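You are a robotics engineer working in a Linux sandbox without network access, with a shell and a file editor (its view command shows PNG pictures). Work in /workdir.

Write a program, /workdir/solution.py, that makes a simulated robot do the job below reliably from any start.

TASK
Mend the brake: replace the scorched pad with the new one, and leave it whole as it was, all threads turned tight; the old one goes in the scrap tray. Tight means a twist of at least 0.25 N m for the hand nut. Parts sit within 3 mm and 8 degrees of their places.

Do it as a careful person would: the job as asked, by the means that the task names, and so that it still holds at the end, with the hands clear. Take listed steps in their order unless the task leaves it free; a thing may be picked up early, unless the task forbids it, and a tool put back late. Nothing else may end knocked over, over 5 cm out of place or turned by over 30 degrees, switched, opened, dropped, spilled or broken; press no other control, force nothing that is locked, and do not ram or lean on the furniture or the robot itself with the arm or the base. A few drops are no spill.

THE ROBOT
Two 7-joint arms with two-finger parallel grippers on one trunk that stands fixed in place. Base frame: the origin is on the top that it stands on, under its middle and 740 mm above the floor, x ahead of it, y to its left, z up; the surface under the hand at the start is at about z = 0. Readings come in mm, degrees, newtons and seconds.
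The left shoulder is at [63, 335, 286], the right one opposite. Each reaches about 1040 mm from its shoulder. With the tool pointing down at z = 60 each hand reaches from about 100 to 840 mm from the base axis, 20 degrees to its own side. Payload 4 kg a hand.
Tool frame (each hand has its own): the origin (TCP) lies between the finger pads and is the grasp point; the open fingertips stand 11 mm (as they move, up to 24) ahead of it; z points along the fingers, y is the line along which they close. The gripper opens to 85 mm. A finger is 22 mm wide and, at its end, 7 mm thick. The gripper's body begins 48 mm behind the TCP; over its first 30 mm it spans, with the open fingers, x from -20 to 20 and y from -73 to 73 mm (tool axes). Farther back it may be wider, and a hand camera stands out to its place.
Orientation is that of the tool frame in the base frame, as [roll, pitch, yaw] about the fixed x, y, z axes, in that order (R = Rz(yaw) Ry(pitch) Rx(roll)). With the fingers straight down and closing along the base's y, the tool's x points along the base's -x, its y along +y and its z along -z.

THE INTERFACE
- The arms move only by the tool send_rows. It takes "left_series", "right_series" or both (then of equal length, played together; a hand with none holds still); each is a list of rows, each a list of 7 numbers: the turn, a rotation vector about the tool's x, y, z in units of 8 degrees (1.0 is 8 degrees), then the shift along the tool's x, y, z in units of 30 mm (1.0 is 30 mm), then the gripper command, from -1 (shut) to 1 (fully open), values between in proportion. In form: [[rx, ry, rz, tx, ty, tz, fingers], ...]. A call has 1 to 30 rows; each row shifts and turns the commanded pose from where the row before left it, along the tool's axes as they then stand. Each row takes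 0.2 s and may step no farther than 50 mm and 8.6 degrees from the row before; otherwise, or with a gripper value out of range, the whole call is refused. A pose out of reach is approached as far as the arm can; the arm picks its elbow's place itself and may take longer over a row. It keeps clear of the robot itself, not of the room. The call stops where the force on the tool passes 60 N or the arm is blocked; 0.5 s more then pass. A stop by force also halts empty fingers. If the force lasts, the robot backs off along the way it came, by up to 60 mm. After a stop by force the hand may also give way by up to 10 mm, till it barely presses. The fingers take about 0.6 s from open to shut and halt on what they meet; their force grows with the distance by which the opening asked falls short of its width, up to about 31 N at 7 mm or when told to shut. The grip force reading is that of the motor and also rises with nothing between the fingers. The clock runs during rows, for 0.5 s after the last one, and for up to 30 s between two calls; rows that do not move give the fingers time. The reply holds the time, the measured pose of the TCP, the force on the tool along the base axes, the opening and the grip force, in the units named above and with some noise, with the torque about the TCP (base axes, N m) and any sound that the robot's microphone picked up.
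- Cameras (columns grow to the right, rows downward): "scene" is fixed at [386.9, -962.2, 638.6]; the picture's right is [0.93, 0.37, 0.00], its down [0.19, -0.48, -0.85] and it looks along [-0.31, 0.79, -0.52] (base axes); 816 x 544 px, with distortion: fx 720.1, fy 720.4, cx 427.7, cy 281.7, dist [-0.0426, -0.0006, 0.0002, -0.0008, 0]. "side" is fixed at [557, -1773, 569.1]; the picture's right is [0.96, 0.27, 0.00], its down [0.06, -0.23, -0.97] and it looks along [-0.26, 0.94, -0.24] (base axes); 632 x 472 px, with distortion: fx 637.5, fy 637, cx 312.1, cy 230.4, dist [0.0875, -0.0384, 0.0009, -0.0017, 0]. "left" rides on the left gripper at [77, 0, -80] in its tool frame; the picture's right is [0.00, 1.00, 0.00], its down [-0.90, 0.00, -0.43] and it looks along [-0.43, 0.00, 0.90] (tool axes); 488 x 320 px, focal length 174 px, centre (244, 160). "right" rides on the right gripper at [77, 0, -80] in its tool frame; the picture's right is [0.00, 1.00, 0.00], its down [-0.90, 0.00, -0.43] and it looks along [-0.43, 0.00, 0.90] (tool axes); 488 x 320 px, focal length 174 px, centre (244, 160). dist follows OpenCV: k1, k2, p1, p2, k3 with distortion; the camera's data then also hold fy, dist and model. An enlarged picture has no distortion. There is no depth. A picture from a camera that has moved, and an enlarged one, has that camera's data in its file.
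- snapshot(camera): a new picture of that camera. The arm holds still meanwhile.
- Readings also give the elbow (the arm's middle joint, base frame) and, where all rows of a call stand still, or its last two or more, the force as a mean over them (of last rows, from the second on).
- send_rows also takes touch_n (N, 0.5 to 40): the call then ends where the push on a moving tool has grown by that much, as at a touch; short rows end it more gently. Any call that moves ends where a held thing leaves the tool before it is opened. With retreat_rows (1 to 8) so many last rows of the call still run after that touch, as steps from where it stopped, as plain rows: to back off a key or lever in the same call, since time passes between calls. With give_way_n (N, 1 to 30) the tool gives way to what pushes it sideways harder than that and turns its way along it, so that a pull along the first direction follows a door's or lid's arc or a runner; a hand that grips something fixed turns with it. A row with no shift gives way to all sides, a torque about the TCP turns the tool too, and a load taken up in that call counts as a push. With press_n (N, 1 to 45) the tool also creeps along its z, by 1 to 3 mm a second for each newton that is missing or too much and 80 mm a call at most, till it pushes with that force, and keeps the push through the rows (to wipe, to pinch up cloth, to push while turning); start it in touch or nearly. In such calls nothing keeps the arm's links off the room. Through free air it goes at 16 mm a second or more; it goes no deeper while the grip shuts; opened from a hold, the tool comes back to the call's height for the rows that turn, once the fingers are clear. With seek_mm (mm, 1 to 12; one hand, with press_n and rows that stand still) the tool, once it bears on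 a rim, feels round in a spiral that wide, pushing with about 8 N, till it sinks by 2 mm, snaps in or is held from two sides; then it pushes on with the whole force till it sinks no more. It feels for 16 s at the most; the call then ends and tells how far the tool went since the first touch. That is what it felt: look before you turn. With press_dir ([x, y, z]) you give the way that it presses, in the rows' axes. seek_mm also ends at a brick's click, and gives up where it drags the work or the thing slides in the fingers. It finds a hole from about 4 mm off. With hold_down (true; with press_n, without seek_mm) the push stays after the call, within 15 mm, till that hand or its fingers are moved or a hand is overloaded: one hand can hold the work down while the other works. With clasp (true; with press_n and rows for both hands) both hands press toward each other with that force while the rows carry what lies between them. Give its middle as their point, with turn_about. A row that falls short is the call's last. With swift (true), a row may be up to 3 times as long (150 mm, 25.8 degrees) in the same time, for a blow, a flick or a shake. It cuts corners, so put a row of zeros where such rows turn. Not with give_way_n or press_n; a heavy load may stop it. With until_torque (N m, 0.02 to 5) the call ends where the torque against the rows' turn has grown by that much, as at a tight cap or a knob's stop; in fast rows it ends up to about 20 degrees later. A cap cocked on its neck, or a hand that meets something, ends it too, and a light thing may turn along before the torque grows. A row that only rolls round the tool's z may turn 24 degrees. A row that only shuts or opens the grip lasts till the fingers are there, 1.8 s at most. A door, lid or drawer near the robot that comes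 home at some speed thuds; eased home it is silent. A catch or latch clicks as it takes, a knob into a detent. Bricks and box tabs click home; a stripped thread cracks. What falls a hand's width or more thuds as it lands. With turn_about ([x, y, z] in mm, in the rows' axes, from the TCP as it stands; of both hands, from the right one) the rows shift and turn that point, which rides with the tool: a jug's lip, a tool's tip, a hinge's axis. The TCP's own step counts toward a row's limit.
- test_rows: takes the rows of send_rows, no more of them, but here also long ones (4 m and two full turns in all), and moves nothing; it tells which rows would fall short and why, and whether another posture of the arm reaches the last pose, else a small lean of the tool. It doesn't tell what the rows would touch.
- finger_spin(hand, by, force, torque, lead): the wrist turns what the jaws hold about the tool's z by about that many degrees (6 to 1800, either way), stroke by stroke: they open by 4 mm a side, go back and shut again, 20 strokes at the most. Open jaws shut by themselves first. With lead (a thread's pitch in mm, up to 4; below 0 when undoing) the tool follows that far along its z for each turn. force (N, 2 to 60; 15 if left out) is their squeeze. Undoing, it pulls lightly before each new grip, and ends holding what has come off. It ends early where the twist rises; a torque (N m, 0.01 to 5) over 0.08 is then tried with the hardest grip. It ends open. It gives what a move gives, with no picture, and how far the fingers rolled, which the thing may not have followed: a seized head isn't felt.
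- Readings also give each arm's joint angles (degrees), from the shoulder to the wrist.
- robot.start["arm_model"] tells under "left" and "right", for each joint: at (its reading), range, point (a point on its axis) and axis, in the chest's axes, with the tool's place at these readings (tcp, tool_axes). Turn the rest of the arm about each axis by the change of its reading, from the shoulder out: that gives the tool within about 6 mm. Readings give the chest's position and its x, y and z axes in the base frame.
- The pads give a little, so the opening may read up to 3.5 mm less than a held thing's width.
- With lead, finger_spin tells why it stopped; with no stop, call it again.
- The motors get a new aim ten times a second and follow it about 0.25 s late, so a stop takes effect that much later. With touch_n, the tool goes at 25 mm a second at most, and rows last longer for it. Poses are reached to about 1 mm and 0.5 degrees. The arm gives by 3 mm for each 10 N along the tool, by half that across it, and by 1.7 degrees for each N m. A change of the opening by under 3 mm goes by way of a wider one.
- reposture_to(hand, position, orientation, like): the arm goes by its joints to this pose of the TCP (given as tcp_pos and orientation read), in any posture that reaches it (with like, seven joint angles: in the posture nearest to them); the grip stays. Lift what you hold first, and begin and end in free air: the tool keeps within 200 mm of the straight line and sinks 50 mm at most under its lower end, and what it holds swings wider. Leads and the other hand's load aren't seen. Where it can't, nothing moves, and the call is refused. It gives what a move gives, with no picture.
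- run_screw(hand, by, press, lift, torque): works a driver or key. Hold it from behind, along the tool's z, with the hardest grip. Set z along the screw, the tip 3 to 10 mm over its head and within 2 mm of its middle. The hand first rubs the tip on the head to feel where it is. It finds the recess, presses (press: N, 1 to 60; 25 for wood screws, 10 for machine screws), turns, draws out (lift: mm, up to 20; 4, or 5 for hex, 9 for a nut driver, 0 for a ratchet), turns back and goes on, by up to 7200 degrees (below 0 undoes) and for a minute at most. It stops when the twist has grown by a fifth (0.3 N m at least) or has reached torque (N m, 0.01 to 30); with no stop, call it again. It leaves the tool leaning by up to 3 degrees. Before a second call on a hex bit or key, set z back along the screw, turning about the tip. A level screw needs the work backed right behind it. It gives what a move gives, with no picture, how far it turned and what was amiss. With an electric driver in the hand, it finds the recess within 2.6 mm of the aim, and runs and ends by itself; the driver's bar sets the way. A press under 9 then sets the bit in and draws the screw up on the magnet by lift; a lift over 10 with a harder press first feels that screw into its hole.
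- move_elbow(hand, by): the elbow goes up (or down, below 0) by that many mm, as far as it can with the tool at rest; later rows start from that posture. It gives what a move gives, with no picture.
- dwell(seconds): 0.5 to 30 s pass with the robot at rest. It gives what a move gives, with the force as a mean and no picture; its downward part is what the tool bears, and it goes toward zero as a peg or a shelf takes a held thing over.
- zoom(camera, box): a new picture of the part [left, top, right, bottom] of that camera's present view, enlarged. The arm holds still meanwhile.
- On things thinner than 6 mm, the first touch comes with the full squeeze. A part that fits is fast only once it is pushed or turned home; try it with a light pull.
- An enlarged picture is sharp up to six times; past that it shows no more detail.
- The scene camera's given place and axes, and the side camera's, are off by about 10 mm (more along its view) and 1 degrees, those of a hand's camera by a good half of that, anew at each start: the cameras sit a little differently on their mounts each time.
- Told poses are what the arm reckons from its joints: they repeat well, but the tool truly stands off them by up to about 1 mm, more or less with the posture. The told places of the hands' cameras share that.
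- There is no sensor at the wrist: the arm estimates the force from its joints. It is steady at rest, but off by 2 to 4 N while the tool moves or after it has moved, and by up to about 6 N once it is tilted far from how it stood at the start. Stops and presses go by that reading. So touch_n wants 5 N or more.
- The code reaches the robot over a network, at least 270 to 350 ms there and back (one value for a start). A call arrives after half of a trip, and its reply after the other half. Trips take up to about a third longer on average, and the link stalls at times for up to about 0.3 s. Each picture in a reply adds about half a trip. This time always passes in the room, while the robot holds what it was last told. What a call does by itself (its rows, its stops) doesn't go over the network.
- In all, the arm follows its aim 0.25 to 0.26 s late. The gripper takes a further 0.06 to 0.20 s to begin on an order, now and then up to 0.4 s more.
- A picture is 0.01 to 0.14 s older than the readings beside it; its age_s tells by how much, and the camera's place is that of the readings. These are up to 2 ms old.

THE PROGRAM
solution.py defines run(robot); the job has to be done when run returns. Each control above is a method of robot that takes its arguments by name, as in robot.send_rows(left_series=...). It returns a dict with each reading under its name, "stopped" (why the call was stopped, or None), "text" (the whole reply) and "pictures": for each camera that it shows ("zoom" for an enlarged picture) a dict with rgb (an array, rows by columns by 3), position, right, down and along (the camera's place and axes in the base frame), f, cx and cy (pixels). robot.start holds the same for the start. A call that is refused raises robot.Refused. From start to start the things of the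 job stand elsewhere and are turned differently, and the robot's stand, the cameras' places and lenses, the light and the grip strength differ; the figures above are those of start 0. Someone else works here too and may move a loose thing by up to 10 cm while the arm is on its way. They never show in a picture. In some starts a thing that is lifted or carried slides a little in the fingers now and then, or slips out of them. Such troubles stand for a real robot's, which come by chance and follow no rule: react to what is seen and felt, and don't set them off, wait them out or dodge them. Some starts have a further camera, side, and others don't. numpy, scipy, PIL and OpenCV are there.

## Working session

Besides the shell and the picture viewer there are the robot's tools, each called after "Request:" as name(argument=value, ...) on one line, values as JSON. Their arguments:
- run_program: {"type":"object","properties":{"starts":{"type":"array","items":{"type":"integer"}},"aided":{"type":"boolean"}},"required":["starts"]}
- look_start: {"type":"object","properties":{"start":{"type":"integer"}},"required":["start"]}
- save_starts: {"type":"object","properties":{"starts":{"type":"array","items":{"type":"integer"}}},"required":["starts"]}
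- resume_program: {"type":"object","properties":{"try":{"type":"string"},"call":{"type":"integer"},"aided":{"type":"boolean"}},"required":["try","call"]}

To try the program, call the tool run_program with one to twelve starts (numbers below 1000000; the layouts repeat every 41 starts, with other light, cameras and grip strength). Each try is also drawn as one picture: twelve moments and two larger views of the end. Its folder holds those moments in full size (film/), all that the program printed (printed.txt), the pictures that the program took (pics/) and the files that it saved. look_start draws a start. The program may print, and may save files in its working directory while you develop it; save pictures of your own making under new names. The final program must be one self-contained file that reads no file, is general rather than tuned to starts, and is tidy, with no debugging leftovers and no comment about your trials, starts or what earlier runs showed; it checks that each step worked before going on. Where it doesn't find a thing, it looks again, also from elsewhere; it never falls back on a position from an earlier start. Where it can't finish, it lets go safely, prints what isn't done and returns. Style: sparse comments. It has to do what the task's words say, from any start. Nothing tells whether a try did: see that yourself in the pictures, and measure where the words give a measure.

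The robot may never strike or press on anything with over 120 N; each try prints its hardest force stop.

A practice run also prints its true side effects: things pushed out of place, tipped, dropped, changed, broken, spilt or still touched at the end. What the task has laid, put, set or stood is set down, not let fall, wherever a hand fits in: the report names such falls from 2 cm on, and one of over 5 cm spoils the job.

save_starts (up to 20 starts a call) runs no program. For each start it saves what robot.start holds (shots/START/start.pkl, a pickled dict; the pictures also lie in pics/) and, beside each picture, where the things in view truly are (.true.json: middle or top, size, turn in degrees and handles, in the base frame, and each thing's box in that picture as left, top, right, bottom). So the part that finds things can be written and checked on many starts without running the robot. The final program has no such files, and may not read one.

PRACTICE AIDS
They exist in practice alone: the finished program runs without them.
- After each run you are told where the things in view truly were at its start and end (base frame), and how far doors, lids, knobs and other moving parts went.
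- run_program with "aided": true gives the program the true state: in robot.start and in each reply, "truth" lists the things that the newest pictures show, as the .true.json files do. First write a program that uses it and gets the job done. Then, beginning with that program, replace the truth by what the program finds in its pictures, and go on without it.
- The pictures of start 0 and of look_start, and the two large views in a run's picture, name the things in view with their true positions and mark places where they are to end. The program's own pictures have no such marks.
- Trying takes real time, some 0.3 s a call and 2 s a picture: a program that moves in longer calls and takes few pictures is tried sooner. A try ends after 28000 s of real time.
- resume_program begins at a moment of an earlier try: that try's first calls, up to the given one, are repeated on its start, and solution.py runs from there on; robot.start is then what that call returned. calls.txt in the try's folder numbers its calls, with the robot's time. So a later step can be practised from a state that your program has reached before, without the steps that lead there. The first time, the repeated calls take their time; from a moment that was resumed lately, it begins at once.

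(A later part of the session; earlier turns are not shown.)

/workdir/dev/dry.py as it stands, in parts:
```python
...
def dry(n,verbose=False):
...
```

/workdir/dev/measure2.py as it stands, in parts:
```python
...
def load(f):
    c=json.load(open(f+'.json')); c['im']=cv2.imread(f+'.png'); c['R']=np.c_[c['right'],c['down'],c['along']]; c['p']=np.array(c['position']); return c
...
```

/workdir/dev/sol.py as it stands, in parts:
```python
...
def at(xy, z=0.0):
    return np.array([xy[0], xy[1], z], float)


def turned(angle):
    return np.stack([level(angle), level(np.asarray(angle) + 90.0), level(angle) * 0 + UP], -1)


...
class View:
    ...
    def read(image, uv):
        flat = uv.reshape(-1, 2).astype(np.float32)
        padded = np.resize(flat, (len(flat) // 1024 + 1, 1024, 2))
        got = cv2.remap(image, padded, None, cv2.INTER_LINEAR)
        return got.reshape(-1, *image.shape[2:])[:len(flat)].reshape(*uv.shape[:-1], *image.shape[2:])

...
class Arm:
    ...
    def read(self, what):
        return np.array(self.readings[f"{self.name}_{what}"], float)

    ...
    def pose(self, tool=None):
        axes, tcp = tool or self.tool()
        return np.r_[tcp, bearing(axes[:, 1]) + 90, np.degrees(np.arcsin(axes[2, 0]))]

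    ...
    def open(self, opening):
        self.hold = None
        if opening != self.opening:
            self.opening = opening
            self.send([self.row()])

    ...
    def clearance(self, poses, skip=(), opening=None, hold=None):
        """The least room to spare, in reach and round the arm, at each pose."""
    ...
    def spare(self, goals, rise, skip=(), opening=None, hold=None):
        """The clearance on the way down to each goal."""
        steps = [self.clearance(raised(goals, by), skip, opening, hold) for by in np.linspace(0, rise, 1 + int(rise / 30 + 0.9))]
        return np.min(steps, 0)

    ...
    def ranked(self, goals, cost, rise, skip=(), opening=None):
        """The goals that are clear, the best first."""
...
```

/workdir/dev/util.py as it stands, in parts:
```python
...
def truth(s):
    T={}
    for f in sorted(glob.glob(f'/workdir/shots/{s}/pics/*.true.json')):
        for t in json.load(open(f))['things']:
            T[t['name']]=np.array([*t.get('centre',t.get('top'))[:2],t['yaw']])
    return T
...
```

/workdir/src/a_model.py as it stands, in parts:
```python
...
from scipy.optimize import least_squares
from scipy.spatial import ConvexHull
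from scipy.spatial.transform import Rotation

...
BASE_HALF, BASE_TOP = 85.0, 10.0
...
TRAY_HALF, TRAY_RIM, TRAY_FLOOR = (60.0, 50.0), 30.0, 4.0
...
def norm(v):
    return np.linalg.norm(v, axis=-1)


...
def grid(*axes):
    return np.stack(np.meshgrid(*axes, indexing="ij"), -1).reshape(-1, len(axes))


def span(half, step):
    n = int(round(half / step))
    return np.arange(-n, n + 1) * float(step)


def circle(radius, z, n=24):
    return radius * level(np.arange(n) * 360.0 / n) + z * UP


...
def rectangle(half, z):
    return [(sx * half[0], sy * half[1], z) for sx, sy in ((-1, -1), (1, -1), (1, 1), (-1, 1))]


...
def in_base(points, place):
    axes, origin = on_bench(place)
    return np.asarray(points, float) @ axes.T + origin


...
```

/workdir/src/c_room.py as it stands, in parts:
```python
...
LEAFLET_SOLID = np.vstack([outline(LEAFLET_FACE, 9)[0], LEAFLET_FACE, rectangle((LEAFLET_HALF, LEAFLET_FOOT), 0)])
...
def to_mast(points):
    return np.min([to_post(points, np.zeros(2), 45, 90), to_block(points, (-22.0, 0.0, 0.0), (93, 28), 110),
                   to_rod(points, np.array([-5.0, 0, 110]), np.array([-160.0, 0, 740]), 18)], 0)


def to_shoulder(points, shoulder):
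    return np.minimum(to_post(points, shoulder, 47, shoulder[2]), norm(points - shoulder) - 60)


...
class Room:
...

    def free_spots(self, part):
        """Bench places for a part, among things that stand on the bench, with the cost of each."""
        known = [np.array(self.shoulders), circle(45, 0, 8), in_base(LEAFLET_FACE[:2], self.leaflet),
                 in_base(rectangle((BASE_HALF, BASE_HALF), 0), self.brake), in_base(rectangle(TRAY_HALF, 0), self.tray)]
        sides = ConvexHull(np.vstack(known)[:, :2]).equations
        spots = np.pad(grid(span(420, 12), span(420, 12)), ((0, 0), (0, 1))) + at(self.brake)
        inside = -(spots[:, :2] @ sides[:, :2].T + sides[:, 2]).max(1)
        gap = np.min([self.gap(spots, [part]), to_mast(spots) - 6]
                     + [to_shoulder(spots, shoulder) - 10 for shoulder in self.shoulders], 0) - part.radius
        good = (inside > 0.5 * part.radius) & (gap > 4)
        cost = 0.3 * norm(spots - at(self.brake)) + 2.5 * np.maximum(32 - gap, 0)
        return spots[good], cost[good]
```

View /tmp/t.png

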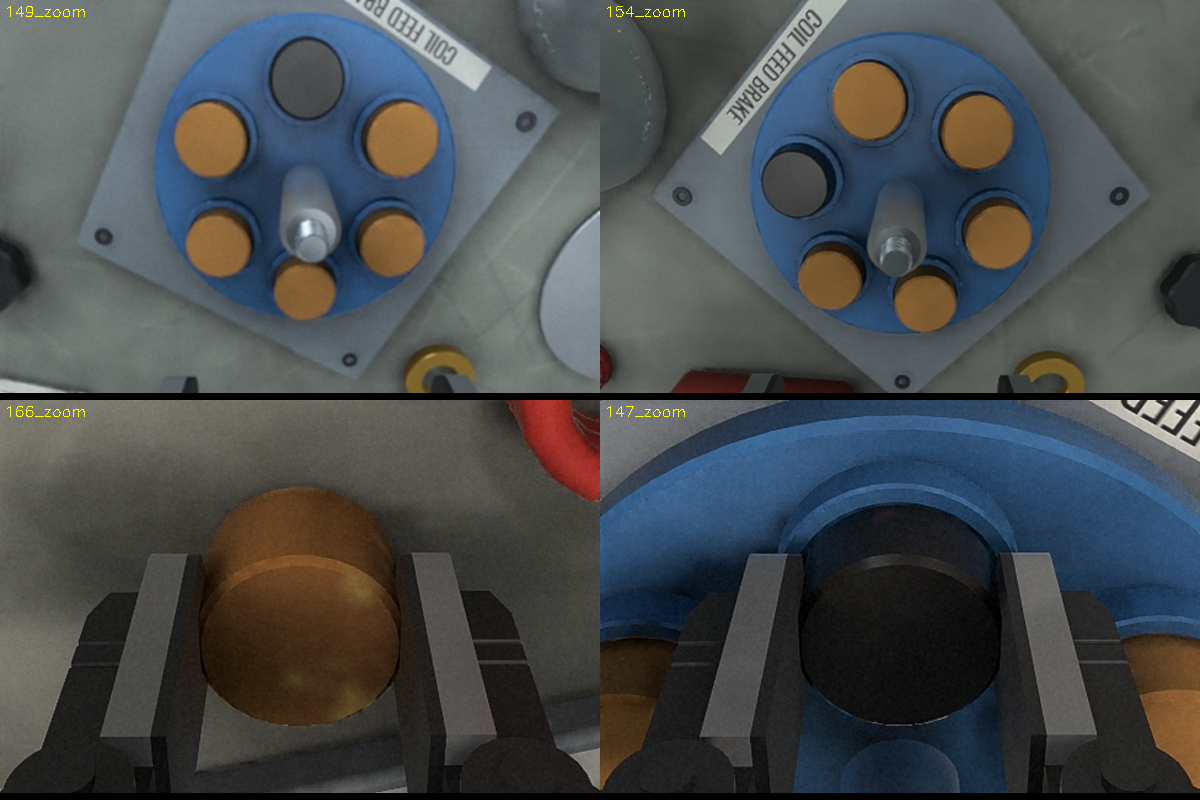

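```bash
cd /workdir && sed -e 's/the commanded pose.*//; s/ q3 [-0-9.]*//' runs/012_start2/printed.txt | cut -c1-190 | awk '/STEP take off the thrust/{p=1} /nut first/{print; exit} p'
```

```text
[66 190] STEP take off the thrust collar
[68 193]    send r 7  [150.3, 50.5, 141.7] [179.8   0.1 164.7] F [-0.8, 1.5, -2.1] Tz 0.05 w 55.20 
[69 194]    send r 1  [150.3, 50.6, 120.5] [179.9   0.  164.7] F [0.2, 0.2, 0.3] Tz 0.08 w 55.20 
[70 196]    send r 4 {'touch_n': 8.0} [150.6, 50.9, 107.2] [179.9   0.  164.6] F [0.1, 1.3, -1.0] Tz 0.08 w 55.20 
[71 197]    send r 1  [150.6, 50.7, 107.6] [179.9   0.  164.7] F [-0.3, -0.1, 0.2] Tz 0.10 w 38.40 
[72 197] rec gripped thrust collar w 38.4 under [150.3  50.8  83. ] truth ([150.0, 50.0, 88.0], [83.0, 93.0], 0)
[73 199]    send r 3  [150.5, 50.6, 143.9] [179.8   0.  164.7] F [0.2, -1.8, -0.9] Tz -0.18 w 38.40 
[75 202]    send r 8  [295.5, 134.0, 62.4] [-180.     0.1  150. ] F [0.5, 0.9, 0.5] Tz 0.03 w 38.40 
[76 202] rec before set down thrust collar w 38.4 under [295.3 134.1  37.8] truth ([294.0, 133.0, 43.0], [37.0, 48.0], 0)
[77 206]    send r 12 {'touch_n': 7} [295.3, 134.6, 23.1] [179.9   0.1 150. ] F [0.2, -1.7, -0.2] Tz 0.07 w 38.00 ["stopped in row 12 (right hand): the force on the tool changed by as much a
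[78 207]    send r 1  [294.9, 134.1, 23.3] [179.9   0.1 150. ] F [0.5, -0.5, -0.7] Tz 0.06 w 56.40 
[79 208]    send r 1  [294.3, 134.1, 62.2] [179.9   0.  150. ] F [-1.1, -2.2, -1.2] Tz -0.03 w 56.40 
[80 208] standing thrust collar [295.7 134.3   0. ] 0.59 1.00 1.00
[80 208] STEP take off the brake spring
[82 212]    send r 8  [150.0, 50.5, 142.2] [179.8   0.1 164.8] F [-1.2, -0.9, 0.1] Tz 0.02 w 49.70 
[83 213]    send r 1  [150.9, 50.7, 111.2] [-180.     0.   164.8] F [2.8, -1.8, -0.7] Tz 0.22 w 49.70 
[84 215]    send r 6 {'touch_n': 8.0} [150.5, 50.7, 89.7] [-180.     0.   164.8] F [-0.3, -0.2, 0.7] Tz 0.08 w 49.70 
[85 217]    send r 1  [150.9, 50.8, 89.8] [179.9   0.  164.8] F [-0.4, 0.1, -0.8] Tz 0.09 w 33.60 
[86 217] rec gripped brake spring w 33.6 under [150.3  51.   63. ] truth ([150.0, 51.0, 73.0], [63.0, 83.0], 0)
[87 219]    send r 4  [150.8, 50.7, 145.7] [179.9   0.  164.7] F [0.5, -1.0, 1.1] Tz 0.00 w 33.60 
[89 222]    send r 9  [7.0, 110.5, 63.8] [179.9   0.1 120. ] F [0.8, -1.9, -0.4] Tz -0.07 w 33.60 
[90 222] rec before set down brake spring w 33.6 under [  6.8 111.   37. ] truth ([6.0, 110.0, 48.0], [38.0, 58.0], 0)
[91 226]    send r 12 {'touch_n': 7} [7.1, 110.8, 26.6] [179.9   0.1 120. ] F [-0.5, -2.1, 2.4] Tz -0.13 w 33.60 ["stopped in row 12 (right hand): the force on the tool changed by as much as
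[92 227]    send r 1  [7.1, 110.8, 26.6] [179.9   0.1 120. ] F [-0.4, -1.5, 1.4] Tz -0.15 w 51.50 
[93 228]    send r 1  [7.7, 110.3, 65.0] [-180.    0.  120.] F [-1.1, -0.1, -2.0] Tz -0.33 w 51.50 
[94 228] standing brake spring [  7.1 110.7   2.4] 0.73 1.00 1.00
[94 228] STEP take off the pressure plate
[96 232]    send r 8  [151.0, 50.9, 142.3] [-179.9   -0.1   74.6] F [1.7, 0.2, -0.4] Tz 0.07 w 52.90 
[97 233]    send r 2  [150.9, 51.1, 97.0] [179.9   0.1  74.7] F [-1.2, -1.0, 1.2] Tz 0.12 w 52.90 
[98 235]    send r 7 {'touch_n': 8.0} [150.8, 50.7, 71.9] [179.9   0.   74.8] F [-0.2, 0.7, 0.6] Tz 0.12 w 52.90 
[99 237]    send r 1  [150.8, 50.9, 72.2] [179.9   0.   74.8] F [-0.5, 0.7, 0.2] Tz 0.08 w 38.00 
[100 237] rec gripped pressure plate w 38.0 under [150.7  50.4  42. ] truth ([150.0, 50.0, 53.0], [42.0, 63.0], 0)
[101 239]    send r 6  [150.5, 51.0, 149.6] [-180.     0.    74.8] F [1.2, -0.4, -5.0] Tz -0.10 w 38.00 
[102 241]    move r 0 {'by': 300} [150.8, 51.0, 149.1] [-180.     0.    74.7] F [-0.4, -0.7, -5.0] Tz -0.05 w 38.00 ['right hand out of reach, approached as far as the arm can: row 1']
[104 244]    send r 8  [175.8, 231.2, 68.1] [180.   -0.1  74.8] F [1.0, 2.5, -5.3] Tz 0.00 w 38.00 
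[105 244] rec before set down pressure plate w 38.0 under [175.7 230.7  37.9] truth ([175.0, 230.0, 48.0], [37.0, 59.0], 0)
[106 248]    send r 12 {'touch_n': 7} [175.3, 231.2, 30.6] [179.9   0.   74.8] F [-0.2, -0.7, -5.2] Tz -0.10 w 38.00 ["stopped in row 12 (right hand): the force on the tool changed by as muc
[107 249]    send r 1  [175.4, 231.4, 31.0] [179.9   0.   74.8] F [0.4, -0.7, 0.0] Tz -0.13 w 54.50 
[108 250]    send r 1  [174.7, 230.7, 68.4] [180.   -0.1  74.8] F [0.4, -1.5, -1.6] Tz -0.09 w 54.50 
[109 250] standing pressure plate [175.  230.8  -0. ] 0.87 1.00 1.00
[109 250] STEP put the scorched pad in the tray
[110 252]    move r 0 {'by': 300} [174.8, 230.7, 68.0] [179.9   0.   74.7] F [-0.2, -0.8, -1.0] Tz -0.04 w 54.50 ['right hand out of reach, approached as far as the arm can: row 1']
[112 256]    send r 9  [143.7, 25.7, 164.6] [180.   -0.1  74.7] F [0.5, -1.0, -0.9] Tz 0.04 w 54.50 
[113 256] open brake [150.8  51.3  30. ] 0.84
[113 256] pads [1. 1. 1. 0. 1. 1.] [0. 0. 0. 1. 0. 0.] [1. 1. 1. 1. 1. 1.]
[115 259]    send r 8  [112.6, 29.1, 87.8] [179.7  -0.1  29.8] F [-0.7, -0.4, 0.7] Tz -0.09 w 38.40 
[116 259] standing scorched pad [111.7  28.1   0. ] 0.67 1.00 1.00
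[116 259] old pad [112.1  28.5  22. ] [111.7  28.1  22. ]
[117 261]    send r 1  [111.6, 28.1, 76.1] [179.8  -0.1  29.9] F [0.5, 0.2, 1.9] Tz -0.16 w 38.40 
[118 263]    send r 6 {'touch_n': 8.0} [111.9, 29.0, 57.0] [179.9  -0.2  29.9] F [0.6, -0.7, 1.1] Tz -0.07 w 38.40 
[119 264]    send r 1  [111.9, 28.8, 57.0] [179.9  -0.2  29.9] F [-0.1, -0.4, 1.1] Tz -0.05 w 27.60 
[120 264] rec gripped scorched pad w 27.6 under [111.4  28.5  22. ] truth ([112.0, 29.0, 32.0], [22.0, 42.0], 0)
[121 266]    send r 3  [111.4, 28.4, 88.6] [179.9  -0.2  29.9] F [-0.8, -0.1, -1.6] Tz -0.10 w 27.60 
[122 268]    move r 0 {'by': 300} [111.4, 28.5, 89.0] [179.9  -0.1  29.9] F [1.0, 0.2, -0.6] Tz -0.01 w 27.60 ['right hand out of reach, approached as far as the arm can: row 1']
[124 271]    send r 11  [217.3, -242.6, 117.5] [180.   15.8  29.7] F [2.3, 0.6, 1.3] Tz -0.06 w 27.60 
[125 271] tray [ 204. -252.] [ 210.5 -248.8   89.9] 0.74
[126 271] rec before tray scorched pad w 27.6 under [ 208.4 -247.7   84. ] truth ([212.0, -245.0, 94.0], [79.0, 108.0], 16)
[127 274]    send r 1  [219.3, -244.0, 81.7] [179.9  16.1  29.8] F [1.0, -1.6, 1.4] Tz -0.16 w 27.60 
[128 277]    send r 13 {'touch_n': 7} [219.7, -243.4, 41.0] [179.8  16.1  29.8] F [-0.4, 0.8, 1.3] Tz 0.04 w 27.60 ["stopped in row 13 (right hand): the force on the tool changed by as much 
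[129 278]    send r 1  [219.7, -243.4, 41.0] [179.8  16.1  29.8] F [-0.5, 1.3, 0.0] Tz 0.07 w 40.50 
[130 280]    send r 5  [219.1, -243.7, 101.2] [179.9  16.   29.8] F [0.3, 0.1, -2.6] Tz -0.17 w 40.50 
[131 280] standing scorched pad [ 217.4 -244.7   -4.6] 0.99 0.94 1.00
[131 280] in tray [ 210.8 -248.7    7.6] [ 217.4 -244.7    4. ]
[131 280] STEP fit the new pad
[133 284]    send r 8  [183.5, -77.2, 71.6] [180.    0.2  75. ] F [0.2, 0.7, 0.8] Tz -0.07 w 46.50 
[134 284] standing new pad [183.5 -79.7   2.8] 0.95 1.00 1.00
[135 285]    send r 1  [183.8, -79.3, 60.4] [-179.9    0.1   74.9] F [2.2, -1.0, -0.3] Tz -0.10 w 46.50 
[136 288]    send r 7 {'touch_n': 8.0} [183.3, -79.6, 34.1] [-179.9    0.1   74.9] F [0.5, -0.4, 0.0] Tz 0.02 w 46.50 
[137 289]    send r 1  [183.3, -79.6, 34.3] [-179.9    0.1   74.9] F [0.2, -0.4, -0.6] Tz 0.01 w 27.60 
[138 289] rec gripped new pad w 27.6 under [183.2 -79.6   0. ] truth ([183.0, -79.0, 10.0], [0.0, 20.0], 0)
[139 291]    send r 3  [184.0, -79.6, 72.1] [-179.9    0.1   74.9] F [-0.2, -0.6, -0.5] Tz -0.08 w 27.60 
[141 294]    send r 7  [111.2, 28.9, 88.4] [179.9   0.1  30.3] F [0.5, -0.9, -1.0] Tz 0.01 w 27.60 
[142 294] rec before pocket new pad w 27.6 under [111.2  28.8  54.1] truth ([111.0, 28.0, 64.0], [54.0, 74.0], 0)
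[143 295]    send r 1  [111.7, 27.6, 73.6] [-180.     0.2   30.3] F [0.5, -1.3, -0.6] Tz 0.13 w 27.60 
[144 297]    send r 6 {'touch_n': 7} [112.0, 27.9, 56.7] [-180.     0.2   30.3] F [-0.3, 0.1, 0.6] Tz 0.02 w 27.60 ["stopped in row 6 (right hand): the force on the tool changed by as much a
[144 297] pad touch [111.9  27.8  22.4]
[145 299]    send r 1  [112.0, 27.8, 56.6] [-180.     0.2   30.3] F [-0.3, -0.2, -0.5] Tz -0.01 w 38.40 
[146 300]    send r 3  [112.6, 27.6, 88.4] [-179.9    0.1   30.3] F [-1.3, -1.1, 1.7] Tz 0.02 w 38.40 
[147 300] standing new pad [111.7  28.2  -0. ] 0.57 0.96 1.00
[147 300] pad seated [111.7  28.1  22. ] [111.7  28.2  22. ]
[147 300] STEP put back the pressure plate
[148 303]    move r 0 {'by': 300} [112.6, 27.6, 88.6] [-180.     0.2   30.3] F [1.1, 0.6, 0.4] Tz 0.14 w 38.40 ['right hand out of reach, approached as far as the arm can: row 1']
[150 306]    send r 11  [175.4, 230.8, 67.4] [179.9   0.1  74.9] F [0.3, -2.2, -0.5] Tz 0.11 w 54.50 
[151 306] standing pressure plate [175.  230.7   0. ] 0.83 1.00 1.00
[152 308]    send r 1  [175.4, 230.8, 55.7] [179.9   0.1  74.9] F [1.1, -1.3, 0.7] Tz 0.01 w 54.50 
[153 310]    send r 7 {'touch_n': 8.0} [175.5, 230.2, 30.0] [179.9   0.1  74.9] F [0.6, -1.3, 0.1] Tz 0.00 w 54.50 
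[154 312]    send r 1  [175.4, 230.6, 30.3] [179.9   0.   74.9] F [1.1, 0.4, -0.3] Tz 0.05 w 38.00 
[155 312] rec gripped pressure plate w 38.0 under [175.4 230.5   0. ] truth ([175.0, 231.0, 11.0], [0.0, 21.0], 0)
[156 314]    send r 3  [175.2, 230.4, 68.0] [179.9   0.1  74.9] F [-0.1, -0.9, -5.1] Tz 0.02 w 38.00 
[158 317]    send r 8  [150.0, 51.0, 150.6] [179.9  -0.1  74.9] F [2.1, 1.5, -4.1] Tz 0.05 w 38.00 
[159 317] rec before shaft pressure plate w 38.0 under [150.1  51.  120.3] truth ([150.0, 51.0, 130.0], [120.0, 141.0], 0)
[160 322]    send r 21 {'touch_n': 10} [150.5, 50.1, 72.2] [179.9   0.1  74.9] F [1.6, 0.5, -5.6] Tz -0.03 w 38.00 ["stopped in row 21 (right hand): the force on the tool changed by as much 
[160 322] ring touch [150.5  50.   41.9]
[161 324]    send r 1  [150.7, 50.5, 72.2] [179.9   0.   74.9] F [1.1, -0.8, 1.1] Tz -0.03 w 52.40 
[162 325]    send r 2  [150.6, 50.4, 149.3] [179.9  -0.1  74.8] F [1.8, 0.0, -0.4] Tz -0.16 w 52.40 
[163 325] standing pressure plate [151.   51.4  -0. ] 0.86 1.00 1.00
[163 325] seated [150.2  50.5  42. ] [151.   51.4  42. ]
[163 325] STEP put back the brake spring
[165 328]    send r 9  [7.2, 110.9, 64.3] [179.9   0.3 120. ] F [1.4, 0.3, -0.3] Tz -0.08 w 52.40 
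[166 328] standing brake spring [  7.1 110.7   0. ] 0.70 1.00 1.00
[167 330]    send r 1  [7.7, 110.3, 52.9] [179.8   0.2 120. ] F [-0.4, -0.6, 0.7] Tz -0.06 w 52.40 
[168 332]    send r 7 {'touch_n': 8.0} [7.8, 111.1, 26.3] [179.8   0.2 120. ] F [0.4, 0.1, -0.5] Tz -0.10 w 52.40 
[169 334]    send r 1  [7.7, 111.2, 26.6] [179.8   0.1 120. ] F [0.2, 0.1, -0.1] Tz -0.09 w 33.60 
[170 334] rec gripped brake spring w 33.6 under [  7.8 111.1   0. ] truth ([7.0, 111.0, 10.0], [0.0, 20.0], 0)
[171 337]    send r 3  [7.5, 110.8, 64.4] [179.8   0.  119.9] F [-0.1, 0.1, 0.5] Tz -0.05 w 0.00 ['stopped in row 3 (right hand): the held thing left the tool; 
the brake spring slipped out of the fingers (attempt 1 of 4)
[173 339]    send r 2  [7.6, 110.7, 64.4] [179.8   0.  119.9] F [-0.1, 0.2, -0.6] Tz -0.05 w 51.50 
[174 339] standing brake spring [ 11.7 105.4  -4.1] 0.72 1.00 1.00
[175 340]    send r 1  [11.8, 105.2, 53.1] [179.8   0.  120. ] F [-0.3, 0.1, -0.9] Tz -0.03 w 51.50 
[176 343]    send r 7 {'touch_n': 8.0} [11.4, 105.1, 26.5] [179.9   0.1 120. ] F [-0.7, -1.7, -0.6] Tz 0.00 w 51.50 
[177 344]    send r 1  [11.4, 105.2, 26.9] [179.8   0.  119.9] F [-1.8, -2.5, -1.0] Tz -0.01 w 33.10 
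[178 344] rec gripped brake spring w 33.1 under [ 11.5 105.3  -0. ] truth ([11.0, 105.0, 10.0], [0.0, 20.0], 0)
[179 346]    send r 3  [11.0, 105.3, 64.9] [179.8   0.  120. ] F [-0.1, -0.2, -0.9] Tz -0.03 w 33.10 
[181 352]    send r 27  [150.3, 50.5, 146.6] [180.    0.1 -59.8] F [-1.2, 0.1, -2.1] Tz 0.03 w 33.10 
[182 352] rec before shaft brake spring w 33.1 under [150.3  50.5 119.7] truth ([150.0, 50.0, 129.0], [119.0, 139.0], 0)
[183 357]    send r 16 {'touch_n': 10} [150.4, 50.5, 90.1] [-180.     0.1  -60.2] F [-1.0, -0.3, 1.3] Tz 0.01 w 33.10 ["stopped in row 16 (right hand): the force on the tool changed by as mu
[183 357] ring touch [150.4  50.5  63.2]
[184 358]    send r 1  [150.3, 50.6, 90.0] [-180.     0.1  -60.1] F [-1.0, -0.1, 1.2] Tz -0.04 w 49.70 
[185 360]    send r 2  [149.5, 50.2, 146.2] [-179.9    0.2  -60.1] F [-0.5, 0.2, 0.3] Tz -0.13 w 49.70 
[186 360] standing brake spring [150.5  51.7  -3.6] 0.55 0.91 1.00
[186 360] seated [150.2  50.5  63. ] [150.5  51.7  63. ]
[186 360] STEP put back the thrust collar
[187 363]    move r 0 {'by': 300} [149.9, 50.1, 145.4] [-180.     0.1  -60.1] F [-0.7, -0.7, 0.8] Tz -0.17 w 49.70 ['right hand out of reach, approached as far as the arm can: row 1']
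[189 370]    send r 30  [295.5, 134.3, 62.4] [-179.9    0.1  149.9] F [0.5, 0.2, -1.6] Tz 0.10 w 56.40 
[190 370] standing thrust collar [295.6 134.5   0. ] 0.58 1.00 1.00
[191 372]    send r 1  [295.7, 135.0, 50.1] [-179.9    0.1  149.9] F [2.2, 2.2, 0.8] Tz 0.03 w 56.40 
[192 374]    send r 7 {'touch_n': 8.0} [296.0, 135.1, 24.8] [-180.     0.1  149.9] F [-0.4, 1.3, 0.0] Tz -0.09 w 56.40 
[193 376]    send r 1  [295.9, 135.0, 24.7] [-179.9    0.1  149.9] F [0.4, -0.1, 0.4] Tz -0.07 w 38.00 
[194 376] rec gripped thrust collar w 38.0 under [295.9 135.   -0. ] truth ([295.0, 135.0, 5.0], [0.0, 10.0], 0)
[195 378]    send r 3  [295.9, 134.8, 62.4] [-179.9    0.1  149.9] F [0.2, -1.5, -1.7] Tz -0.12 w 38.00 
[197 380]    send r 8  [150.0, 50.6, 143.7] [179.9   0.1 165. ] F [-0.6, 1.2, 0.4] Tz 0.11 w 38.00 
[198 380] rec before shaft thrust collar w 38.0 under [150.   50.6 119. ] truth ([150.0, 51.0, 124.0], [119.0, 129.0], 0)
[199 384]    send r 11 {'touch_n': 10} [150.3, 50.5, 107.5] [-179.8    0.1  164.9] F [0.8, 0.3, 1.4] Tz 0.01 w 38.00 ["stopped in row 11 (right hand): the force on the tool changed by as muc
[199 384] ring touch [150.3  50.4  82.8]
[200 386]    send r 1  [150.3, 50.6, 107.4] [-179.8    0.1  164.9] F [0.4, 0.0, 0.8] Tz 0.00 w 54.50 
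[201 386]    send r 1  [150.5, 50.8, 144.1] [-179.9    0.1  165. ] F [1.7, 1.2, -1.6] Tz 0.04 w 54.50 
[202 386] standing thrust collar [151.4  50.4  -0. ] 0.54 1.00 1.00
[202 386] seated [150.2  50.5  83. ] [151.4  50.4  83. ]
[202 386] STEP put back the hand nut
[204 390]    send r 7  [296.0, 50.2, 63.3] [-179.8    0.   150.1] F [-0.1, 1.6, 1.3] Tz 0.01 w 59.60 
[205 390] standing hand nut [295.   50.   24.1] 0.58 1.00 1.00
[206 391]    send r 1  [295.4, 49.8, 51.1] [-179.9   -0.1  150.2] F [-0.6, 0.7, -1.1] Tz 0.03 w 59.60 
[207 394]    send r 7 {'touch_n': 8.0} [295.0, 49.8, 25.6] [-179.8    0.   150.1] F [-0.3, 0.3, -0.7] Tz -0.07 w 59.60 
[208 395]    send r 1  [295.1, 49.7, 25.6] [-179.9    0.   150.2] F [-0.1, 0.5, -0.3] Tz -0.04 w 41.20 
[209 395] rec gripped hand nut w 41.2 under [294.9  49.8   0. ] truth ([294.0, 50.0, 9.0], [0.0, 19.0], 1)
[210 397]    send r 3  [294.6, 50.2, 63.8] [-179.9    0.   150.1] F [-1.4, -0.5, -1.2] Tz -0.07 w 41.20 
[212 400]    send r 7  [149.8, 50.6, 145.0] [-179.9   -0.1  167. ] F [0.4, -0.6, -1.3] Tz -0.15 w 41.20 
[213 400] rec before nut hand nut w 41.2 under [149.5  50.6 119.4] truth ([149.0, 50.0, 128.0], [119.0, 138.0], 1)
[214 403]    send r 6 {'touch_n': 7} [151.3, 50.3, 127.2] [-180.    -0.1  166.9] F [-0.7, -1.3, 0.6] Tz -0.07 w 41.20 ["stopped in row 6 (right hand): the force on the tool changed by as muc
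[214 403] nut touch [151.   50.4 101.6]
[215 408]    send r 15  [150.2, 50.4, 126.6] [-179.9    0.1  -13. ] F [2.2, 1.9, -13.9] Tz -0.05 w 41.20 
[215 408] nut first -179.66 -0.60
```

```bash
cd /workdir && cat dev/dry.py; python - <<'E'
import pickle,glob
for f in sorted(glob.glob('runs/012_*/rec.pkl'))[:1]:
    r=pickle.load(open(f,'rb')); print(r[0]['truth'])
E
```

```text
"""Planner dry run: perfect kinematic robot, vision replaced by truth."""
from util import *
import sol, traceback, io, contextlib
LEAF={3:None}
class Fake:
    class Refused(Exception): pass
    def __init__(s,n):
        s.start=start(n); s.r={k:v for k,v in s.start.items() if k not in('pictures',)}; s.t=0; s.width=None; s.log=[]
        s.P={h:(Rotation.from_euler('xyz',s.r[h+'_orientation'],degrees=True).as_matrix(),np.array(s.r[h+'_tcp_pos'])) for h in('left','right')}
    def upd(s,h):
        R,p=s.P[h]; s.r[h+'_tcp_pos']=p; s.r[h+'_orientation']=Rotation.from_matrix(R).as_euler('xyz',degrees=True)
        sh=np.array([60,330 if h=='left' else -330,286.]); w=p-WRIST*R[:,2]; s.r[h+'_elbow']=highest_elbow(sh,w)
        q=list(s.r[h+'_joint angles']); q[6]=wrap(bearing(R[:,1])+90-bearing(w-sh))*(-1 if h=='left' else 1); s.r[h+'_joint angles']=q
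    def send_rows(s,**kw):
        h='left' if 'left_series' in kw else 'right'; R,p=s.P[h]; rows=kw[h+'_series']; assert len(rows)<=30
        st=None; p0=p
        for r in rows:
            r=np.array(r); assert norm(r[3:6])*30<=50 and (norm(r[:3])*8<=8.6 or (r[0]==r[1]==0 and abs(r[2])*8<=24)),r
            p=p+R@r[3:6]*30; R=R@Rotation.from_rotvec(r[:3]*8,degrees=True).as_matrix(); s.t+=.2
        arm=[a for a in s.job.arms if a.name==h][0]
        if 'touch_n' in kw and arm.hold: p=p+6*UP; st="row's line"
        s.P[h]=R,p; s.upd(h); s.t+=.9; w=(rows[-1][6]+1)*42.5
        s.r[h+'_gripper_width']=w if w>1 else s.width
        return {**s.r,'stopped':st,'text':''}
    def test_rows(s,**kw):
        assert len(list(kw.values())[0])<=30; return {'text':''}
    def move_elbow(s,hand,by): s.upd(hand); return s.r
    def finger_spin(s,**kw): return {**s.r,'stopped':'rose to the torque'}
def dry(n,verbose=False):
    T=truth(n); f=Fake(n); sol.note=lambda *a:None; sol.record=lambda *a:None
    class J(Job):
        def survey(s):
            room=s.room
            for arm in s.arms:
                _,y,_,hd,_=arm.pose(); arm.send(arm.rows_to(np.array([250,np.clip(y,-500,500),380,hd,0])))
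            near=T['hand nut'][:2]; s.main=max(s.arms,key=lambda a:norm(a.shoulder[:2]-near)); s.main.other.stand_aside([near]); v=s.look_round(near)
            f.log.append('views %d park %s'%(len(v),s.main.other.polar(s.main.other.pose())[:2]))
            room.brake=T['hand nut'].copy(); room.tray=T['scrap tray']
            room.leaflet=T.get('leaflet',np.array([near[0]-260,near[1],90.])); room.surveyed=True; room.loose[NEW_PAD]=at(T['new pad'])
            assert s.overlook(s.main,room.loose[NEW_PAD])
        def sight(s,arm,part,spot,half=0): return spot
        def find_tray(s,v): pass
        def bench_view(s,a): pass
        def centre_on_nut(s):
            low,high=s.swing(); f.log.append('swing %d'%(high-low))
            goals=grasps(NUT,s.stud+NUT.seat*UP,np.linspace(low,high,10),[0.0]); s.main.go(goals,0.5*(goals[:,3]-low),45,(),NUT.width+16)
        def follows_pull(s,h,p): return h>102
        def stroke(s,hd,push=0,pull=0,**o):
            f.width=NUT.width; a,e=Job.stroke(s,hd,push,0 if push else pull); return a,('touch' if o and s.main.pose()[2]<119 else e)
        def look_in_brake(s):
            goals=np.c_[np.tile(s.stud+165*UP,(24,1)),HEADINGS,0*HEADINGS]; goals[:,:3]-=25*level(HEADINGS); s.main.go(goals)
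            class V:
                def shown(_,c,p): d=np.eye(6)[POCKET]; return (d if c=='black' else 1-d),1
            return V(),in_base(POCKETS,s.room.brake)+22*UP
        def set_down(s,arm,spots,cost):
            p=arm.hold.part; Job.set_down(s,arm,spots,cost); f.log.append('%s:%s %s'%(arm.name[0],p.name.split()[-1],s.room.loose[p][:2].round().astype(int)))
        def repeat(s,step,*a): return step(*a)
    Arm.look=lambda *a:None; Arm.calibrate=lambda *a:None
    def shut(a,part,spot): f.width=part.width; a.open(SHUT); a.note_hold(part,spot)
    Arm.shut=shut; Arm.seek=lambda a,w=0:None
    t0=time.time(); job=J(f); f.job=job; res='ok'
    try:
        for name,step,*args in job.steps():
            step(*args)
            if step==job.scrap: f.log.append('lean %d tray %d'%(job.pocket_grasp[4],job.main.pose()[4]))
    except Exception as e: res='FAIL %s: %s'%(name,e if isinstance(e,Trouble) else traceback.format_exc())
    print(n,res,'%.0fs cpu %.0f'%(f.t,time.time()-t0),'; '.join(f.log),flush=True); return job
POCKET=5
if __name__=='__main__':
    for n in eval(sys.argv[1]): dry(n)
{'name': 'hand nut', 'centre': [150.0, -150.0, 117.0], 'size': [42.0, 41.0, 18.0], 'yaw': 91.0, 'tilt': 0, 'foot_top_z': [108.0, 126.0]}
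```

```bash
cd /workdir/dev && python - <<'E'
from util import *
for n in range(41):
    T=truth(n); b=T['hand nut']; R=turned(b[2])
    loc=lambda p:((at(p)-at(b))@R)[:2].round().astype(int)
    print(n,int(b[2]),'L',loc([60,330]),'R',loc([60,-330]),'mast',loc([0,0]),'tray',loc(T['scrap tray']),'pad',loc(T['new pad']),'leaf',loc(T['leaflet']) if 'leaflet' in T else None)
E
```

```text
0 -45 L [-391  326] R [  76 -141] mast [-200   50] tray [185  31] pad [157 -95] leaf [ 30 277]
1 -45 L [-541  326] R [ -74 -141] mast [-350   50] tray [149  36] pad [354 -23] leaf [  2 281]
2 -90 L [-280  -90] R [380 -90] mast [  50 -150] tray [300  60] pad [129  33] leaf [ 62 326]
3 90 L [480 -10] R [-180  -10] mast [150  50] tray [ 262 -117] pad [  59 -138] leaf None
4 -45 L [-541  326] R [ -74 -141] mast [-350   50] tray [301  60] pad [155  66] leaf [-18 257]
5 -45 L [-541  326] R [ -74 -141] mast [-350   50] tray [273 -49] pad [125 -43] leaf [-23 204]
6 -45 L [-541  326] R [ -74 -141] mast [-350   50] tray [301  60] pad [184 -95] leaf [-16 222]
7 -135 L [  74 -141] R [541 326] mast [350  50] tray [173  58] pad [-138   76] leaf [-45 314]
8 -90 L [-280  -90] R [380 -90] mast [  50 -150] tray [166 -37] pad [ 159 -147] leaf [ 31 340]
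9 -45 L [-541  326] R [ -74 -141] mast [-350   50] tray [301  60] pad [194 -47] leaf [-46 305]
10 -90 L [-480  -90] R [180 -90] mast [-150 -150] tray [300  60] pad [   3 -120] leaf [129 255]
11 -45 L [-491  326] R [ -25 -141] mast [-301   50] tray [177   8] pad [ 147 -148] leaf [ 78 267]
12 -90 L [-180  -90] R [480 -90] mast [ 150 -150] tray [300  60] pad [128  77] leaf [-45 326]
13 -45 L [-541  326] R [ -74 -141] mast [-350   50] tray [301  60] pad [ 203 -141] leaf [-42 292]
14 -45 L [-541  326] R [ -74 -141] mast [-350   50] tray [ 153 -134] pad [188  66] leaf [ 82 233]
15 -45 L [-441  326] R [  26 -141] mast [-250   50] tray [301  60] pad [254 -64] leaf [-86 302]
16 -90 L [-180  -90] R [480 -90] mast [ 150 -150] tray [300  60] pad [127 -32] leaf [ 29 349]
17 90 L [530  40] R [-130   40] mast [200 100] tray [235 -34] pad [ 163 -134] leaf None
18 -45 L [-541  326] R [ -74 -141] mast [-350   50] tray [189  50] pad [ 194 -170] leaf [136 310]
19 -90 L [-380  -90] R [280 -90] mast [ -50 -150] tray [185  55] pad [ 140 -104] leaf [-16 316]
20 90 L [480 -10] R [-180  -10] mast [150  50] tray [ 170 -106] pad [  26 -123] leaf None
21 -45 L [-341  325] R [ 126 -141] mast [-150   49] tray [300  59] pad [170 -25] leaf [ -7 249]
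22 -45 L [-541  326] R [ -74 -141] mast [-350   50] tray [185  46] pad [ 208 -158] leaf [ 28 317]
23 -45 L [-541  326] R [ -74 -141] mast [-350   50] tray [301  60] pad [154 -42] leaf [ 47 287]
24 -45 L [-441  326] R [  26 -141] mast [-250   50] tray [ 245 -105] pad [139   6] leaf [101 248]
25 -45 L [-541  326] R [ -74 -141] mast [-350   50] tray [ 252 -140] pad [ 35 131] leaf [-77 291]
26 90 L [480 -10] R [-180  -10] mast [150  50] tray [ 138 -144] pad [ 302 -135] leaf None
27 -45 L [-391  326] R [  76 -141] mast [-200   50] tray [276 -67] pad [ 40 115] leaf [ 83 311]
28 -135 L [  74 -141] R [541 326] mast [350  50] tray [164  23] pad [262 -35] leaf [-99 291]
29 -45 L [-541  326] R [ -74 -141] mast [-350   50] tray [301  60] pad [133 -96] leaf [ -8 272]
30 -45 L [-491  325] R [ -24 -141] mast [-300   49] tray [300  59] pad [134  25] leaf [-11 260]
31 -45 L [-541  326] R [ -74 -141] mast [-350   50] tray [185  53] pad [292 -98] leaf [-52 313]
32 -45 L [-441  326] R [  26 -141] mast [-250   50] tray [207  40] pad [254 -83] leaf [  2 340]
33 -45 L [-541  326] R [ -74 -141] mast [-350   50] tray [177  48] pad [ 315 -100] leaf [107 289]
34 -45 L [-541  326] R [ -74 -141] mast [-350   50] tray [240  15] pad [134 -90] leaf [  1 268]
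35 -135 L [  74 -141] R [541 326] mast [350  50] tray [209  19] pad [135 -78] leaf [-123  225]
36 -45 L [-541  326] R [ -74 -141] mast [-350   50] tray [162  69] pad [329 -25] leaf [ 13 305]
37 -45 L [-541  326] R [ -74 -141] mast [-350   50] tray [191  35] pad [ 109 -130] leaf [-14 288]
38 -45 L [-541  326] R [ -74 -141] mast [-350   50] tray [260 -32] pad [255  81] leaf [ 93 324]
39 90 L [480 -10] R [-180  -10] mast [150  50] tray [ 248 -105] pad [ 121 -105] leaf None
40 -45 L [-441  326] R [  26 -141] mast [-250   50] tray [ 284 -110] pad [173 107] leaf [-109  249]
```

```bash
cd /workdir && python - <<'E'
import re
p='src/c_room.py'; s=open(p).read()
old=s[s.index("    def free_spots"):]
new='''    def inside(self, spots):
        """How far the spots lie within the box, square to the brake, round all that stands on the bench."""
        feet = [circle(45, 0, 8) + at(xy) for xy in [(0, 0), *self.shoulders]]
        feet += [in_base(LEAFLET_SOLID, self.leaflet), in_base(rectangle(TRAY_HALF, 0), self.tray),
                 in_base(rectangle((BASE_HALF, BASE_HALF), 0), self.brake)]
        axes = turned(self.brake[2])[:, :2]
        feet, spots = np.vstack(feet) @ axes, spots @ axes
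        return np.minimum(spots - feet.min(0), feet.max(0) - spots).min(-1)

    def free_spots(self, part):
        """Bench places for a part, with the cost of each."""
        spots = np.pad(grid(span(450, 10), span(450, 10)), ((0, 0), (0, 1))) + at(self.brake)
        inside = self.inside(spots) - part.radius
        gap = np.min([self.gap(spots, [part]), to_mast(spots) - 6]
                     + [to_shoulder(spots, shoulder) - 10 for shoulder in self.shoulders], 0) - part.radius
        good = (inside > 0) & (gap > 4)
        cost = 0.3 * norm(spots - at(self.brake)) + 2.5 * np.maximum(32 - gap, 0) + 0.6 * np.maximum(70 - inside, 0)
        return spots[good], cost[good]
'''
open(p,'w').write(s.replace(old,new))
p='src/a_model.py'; s=open(p).read(); open(p,'w').write(s.replace("from scipy.spatial import ConvexHull\n",""))
E
cd dev && python dry.py "[0,3,17,20,39,21,1,13,18,33,36]" 2>&1 | cut -c1-260
```

```text
0 FAIL take off the pressure plate: the left arm finds no way there 182s cpu 6 views 3 park [ 480. -100.]; swing 140; l:nut [ -14 -107]; l:collar [ -44 -227]; l:spring [ 276 -177]
3 FAIL take off the pressure plate: the left arm finds no way there 167s cpu 6 views 3 park [480. -80.]; swing 180; l:nut [150 -10]; l:collar [ 190 -170]; l:spring [ 180 -270]
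17 FAIL take off the pressure plate: the left arm finds no way there 200s cpu 8 views 3 park [ 480. -100.]; swing 100; l:nut [120 -70]; l:collar [ 170 -370]; l:spring [ -20 -200]
20 FAIL take off the pressure plate: the left arm finds no way there 172s cpu 8 views 3 park [480. -80.]; swing 180; l:nut [ 190 -200]; l:collar [ 180 -280]; l:spring [ -50 -280]
39 FAIL take off the pressure plate: the left arm finds no way there 167s cpu 7 views 3 park [480. -80.]; swing 180; l:nut [ 190 -150]; l:collar [ 180 -270]; l:spring [200 -80]
21 FAIL take off the brake spring: the left arm finds no way there 153s cpu 6 views 3 park [480. -70.]; swing 180; l:nut [ -49 -221]; l:collar [ 201 -341]
1 FAIL fit the new pad: the left arm finds no way there 208s cpu 8 views 3 park [ 480. -150.]; swing 180; l:nut [ -18 -213]; l:collar [ 362 -243]; l:spring [ -28 -143]; l:plate [  92 -143]; lean 0 tray 7
13 FAIL fit the new pad: the left arm finds no way there 201s cpu 8 views 3 park [ 480. -150.]; swing 180; l:nut [ 192 -103]; l:collar [ 382 -273]; l:spring [ 322 -203]; l:plate [  82 -153]; lean 0 tray 33
18 FAIL fit the new pad: the left arm finds no way there 201s cpu 7 views 3 park [ 480. -150.]; swing 180; l:nut [ 212 -103]; l:collar [ 362 -243]; l:spring [152 -53]; l:plate [  82 -153]; lean 0 tray 15
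33 ok 397s cpu 6 views 3 park [ 480. -150.]; swing 180; l:nut [ 212 -103]; l:collar [ 292 -173]; l:spring [152 -53]; l:plate [  82 -153]; lean 0 tray 15; r:pad [ 342 -233]
36 FAIL fit the new pad: the left arm finds no way there 199s cpu 7 views 3 park [ 480. -150.]; swing 180; l:nut [ 192 -103]; l:collar [ 322 -203]; l:spring [ 262 -143]; l:plate [  82 -153]; lean 0 tray 7
```

```bash
cd /workdir/dev && cat > dbg.py <<'E'
from dry import *
import dry as D
oa=Arm.approach
def ap(s,goals,cost=0.0,rise=0.0,skip=(),opening=None):
    r=oa(s,goals,cost,rise,skip,opening)
    if r is None:
        rk=s.ranked(goals,cost,rise,skip,opening)
        print('  FAILED',s.name,'from',s.pose(),'clear here',s.clearance(s.pose()[None]),'goals',len(goals),'ranked',len(rk),rk[:3], 'hold',s.hold and s.hold.part.name, 'best spare',s.spare(goals,rise,skip,opening).max(), 'other',s.other.pose())
        print(''.join(traceback.format_stack()[-4:-1]).count('\n'),[f.name for f in traceback.extract_stack()[-5:-1]])
    return r
Arm.approach=ap
for n in eval(sys.argv[1]): D.dry(n)
E
python dbg.py "[0,3,21,1,13]" 2>&1 | cut -c1-330
```

```text
  FAILED left from [ 106.  -177.   149.3  -45.     0. ] clear here [13.3] goals 1440 ranked 427 [[-214.    13.    30.3  -90.    -0. ]
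 [-214.    13.    30.3 -105.    -0. ]
 [-214.    13.    30.3 -120.    -0. ]] hold pressure plate best spare 34.96329955188233 other [ -23.5 -802.6  305.   120.    -0. ]
6 ['take_off', 'set_down', 'set_down', 'go']
0 FAIL take off the pressure plate: the left arm finds no way there 182s cpu 8 views 3 park [ 480. -100.]; swing 140; l:nut [ -14 -107]; l:collar [ -44 -227]; l:spring [ 276 -177]
  FAILED left from [  50.  -150.   149.3   15.     0. ] clear here [13.3] goals 1440 ranked 430 [[-160.   170.    30.3  -45.     0. ]
 [-150.   170.    30.3  -45.     0. ]
 [-150.   170.    30.3  -30.     0. ]] hold pressure plate best spare 45.49999999999997 other [ 143.2 -802.7  305.   141.8    0. ]
6 ['take_off', 'set_down', 'set_down', 'go']
3 FAIL take off the pressure plate: the left arm finds no way there 167s cpu 8 views 3 park [480. -80.]; swing 180; l:nut [150 -10]; l:collar [ 190 -170]; l:spring [ 180 -270]
  FAILED left from [  71.  -141.   145.6  -15.     0. ] clear here [10.1] goals 1440 ranked 286 [[ -99.   109.    26.6 -135.     0. ]
 [-119.    99.    26.6 -120.     0. ]
 [-109.   109.    26.6 -135.     0. ]] hold brake spring best spare 33.62999264393127 other [ 224.3 -781.1  305.   150.     0. ]
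6 ['take_off', 'set_down', 'set_down', 'go']
21 FAIL take off the brake spring: the left arm finds no way there 153s cpu 6 views 3 park [480. -70.]; swing 180; l:nut [ -49 -221]; l:collar [ 201 -341]
  FAILED left from [ 332.3 -351.    99.7  -75.     8. ] clear here [26.7] goals 25 ranked 0 [] hold None best spare -236.95187404669332 other [-355.9 -569.9  305.    71.8    0. ]
6 ['<module>', 'dry', 'fit_new_pad', 'pick']
  FAILED left from [ 332.3 -351.    99.7  -75.     8. ] clear here [26.7] goals 225 ranked 0 [] hold None best spare -96.69143737288266 other [-355.9 -569.9  305.    71.8    0. ]
6 ['dry', 'fit_new_pad', 'fetch_new_pad', 'pick']
  FAILED left from [ 332.3 -351.    99.7  -75.     8. ] clear here [26.7] goals 99 ranked 40 [[-185.3  124.4  305.  -146.8   -0. ]
 [-246.6   73.   305.  -146.8   -0. ]
 [-307.9   21.6  305.  -146.8   -0. ]] hold None best spare 77.95003569640554 other [-355.9 -569.9  305.    71.8    0. ]
6 ['fit_new_pad', 'fetch_new_pad', 'stand_aside', 'go']
1 FAIL fit the new pad: the left arm finds no way there 208s cpu 8 views 3 park [ 480. -150.]; swing 180; l:nut [ -18 -213]; l:collar [ 362 -243]; l:spring [ -28 -143]; l:plate [  92 -143]; lean 0 tray 7
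  FAILED left from [ 462.1 -434.6  100.1  -75.    34. ] clear here [28.3] goals 25 ranked 0 [] hold None best spare -155.41021570973408 other [-355.8 -570.   305.    70.    -0. ]
6 ['<module>', 'dry', 'fit_new_pad', 'pick']
  FAILED left from [ 462.1 -434.6  100.1  -75.    34. ] clear here [28.3] goals 225 ranked 0 [] hold None best spare -14.121724571040545 other [-355.8 -570.   305.    70.    -0. ]
6 ['dry', 'fit_new_pad', 'fetch_new_pad', 'pick']
  FAILED left from [ 462.1 -434.6  100.1  -75.    34. ] clear here [28.3] goals 99 ranked 37 [[-185.2  124.3  305.  -152.7   -0. ]
 [-246.5   72.9  305.  -152.7   -0. ]
 [-307.8   21.5  305.  -152.7   -0. ]] hold None best spare 68.51981001881956 other [-355.8 -570.   305.    70.    -0. ]
6 ['fit_new_pad', 'fetch_new_pad', 'stand_aside', 'go']
13 FAIL fit the new pad: the left arm finds no way there 201s cpu 8 views 3 park [ 480. -150.]; swing 180; l:nut [ 192 -103]; l:collar [ 382 -273]; l:spring [ 322 -203]; l:plate [  82 -153]; lean 0 tray 33
```

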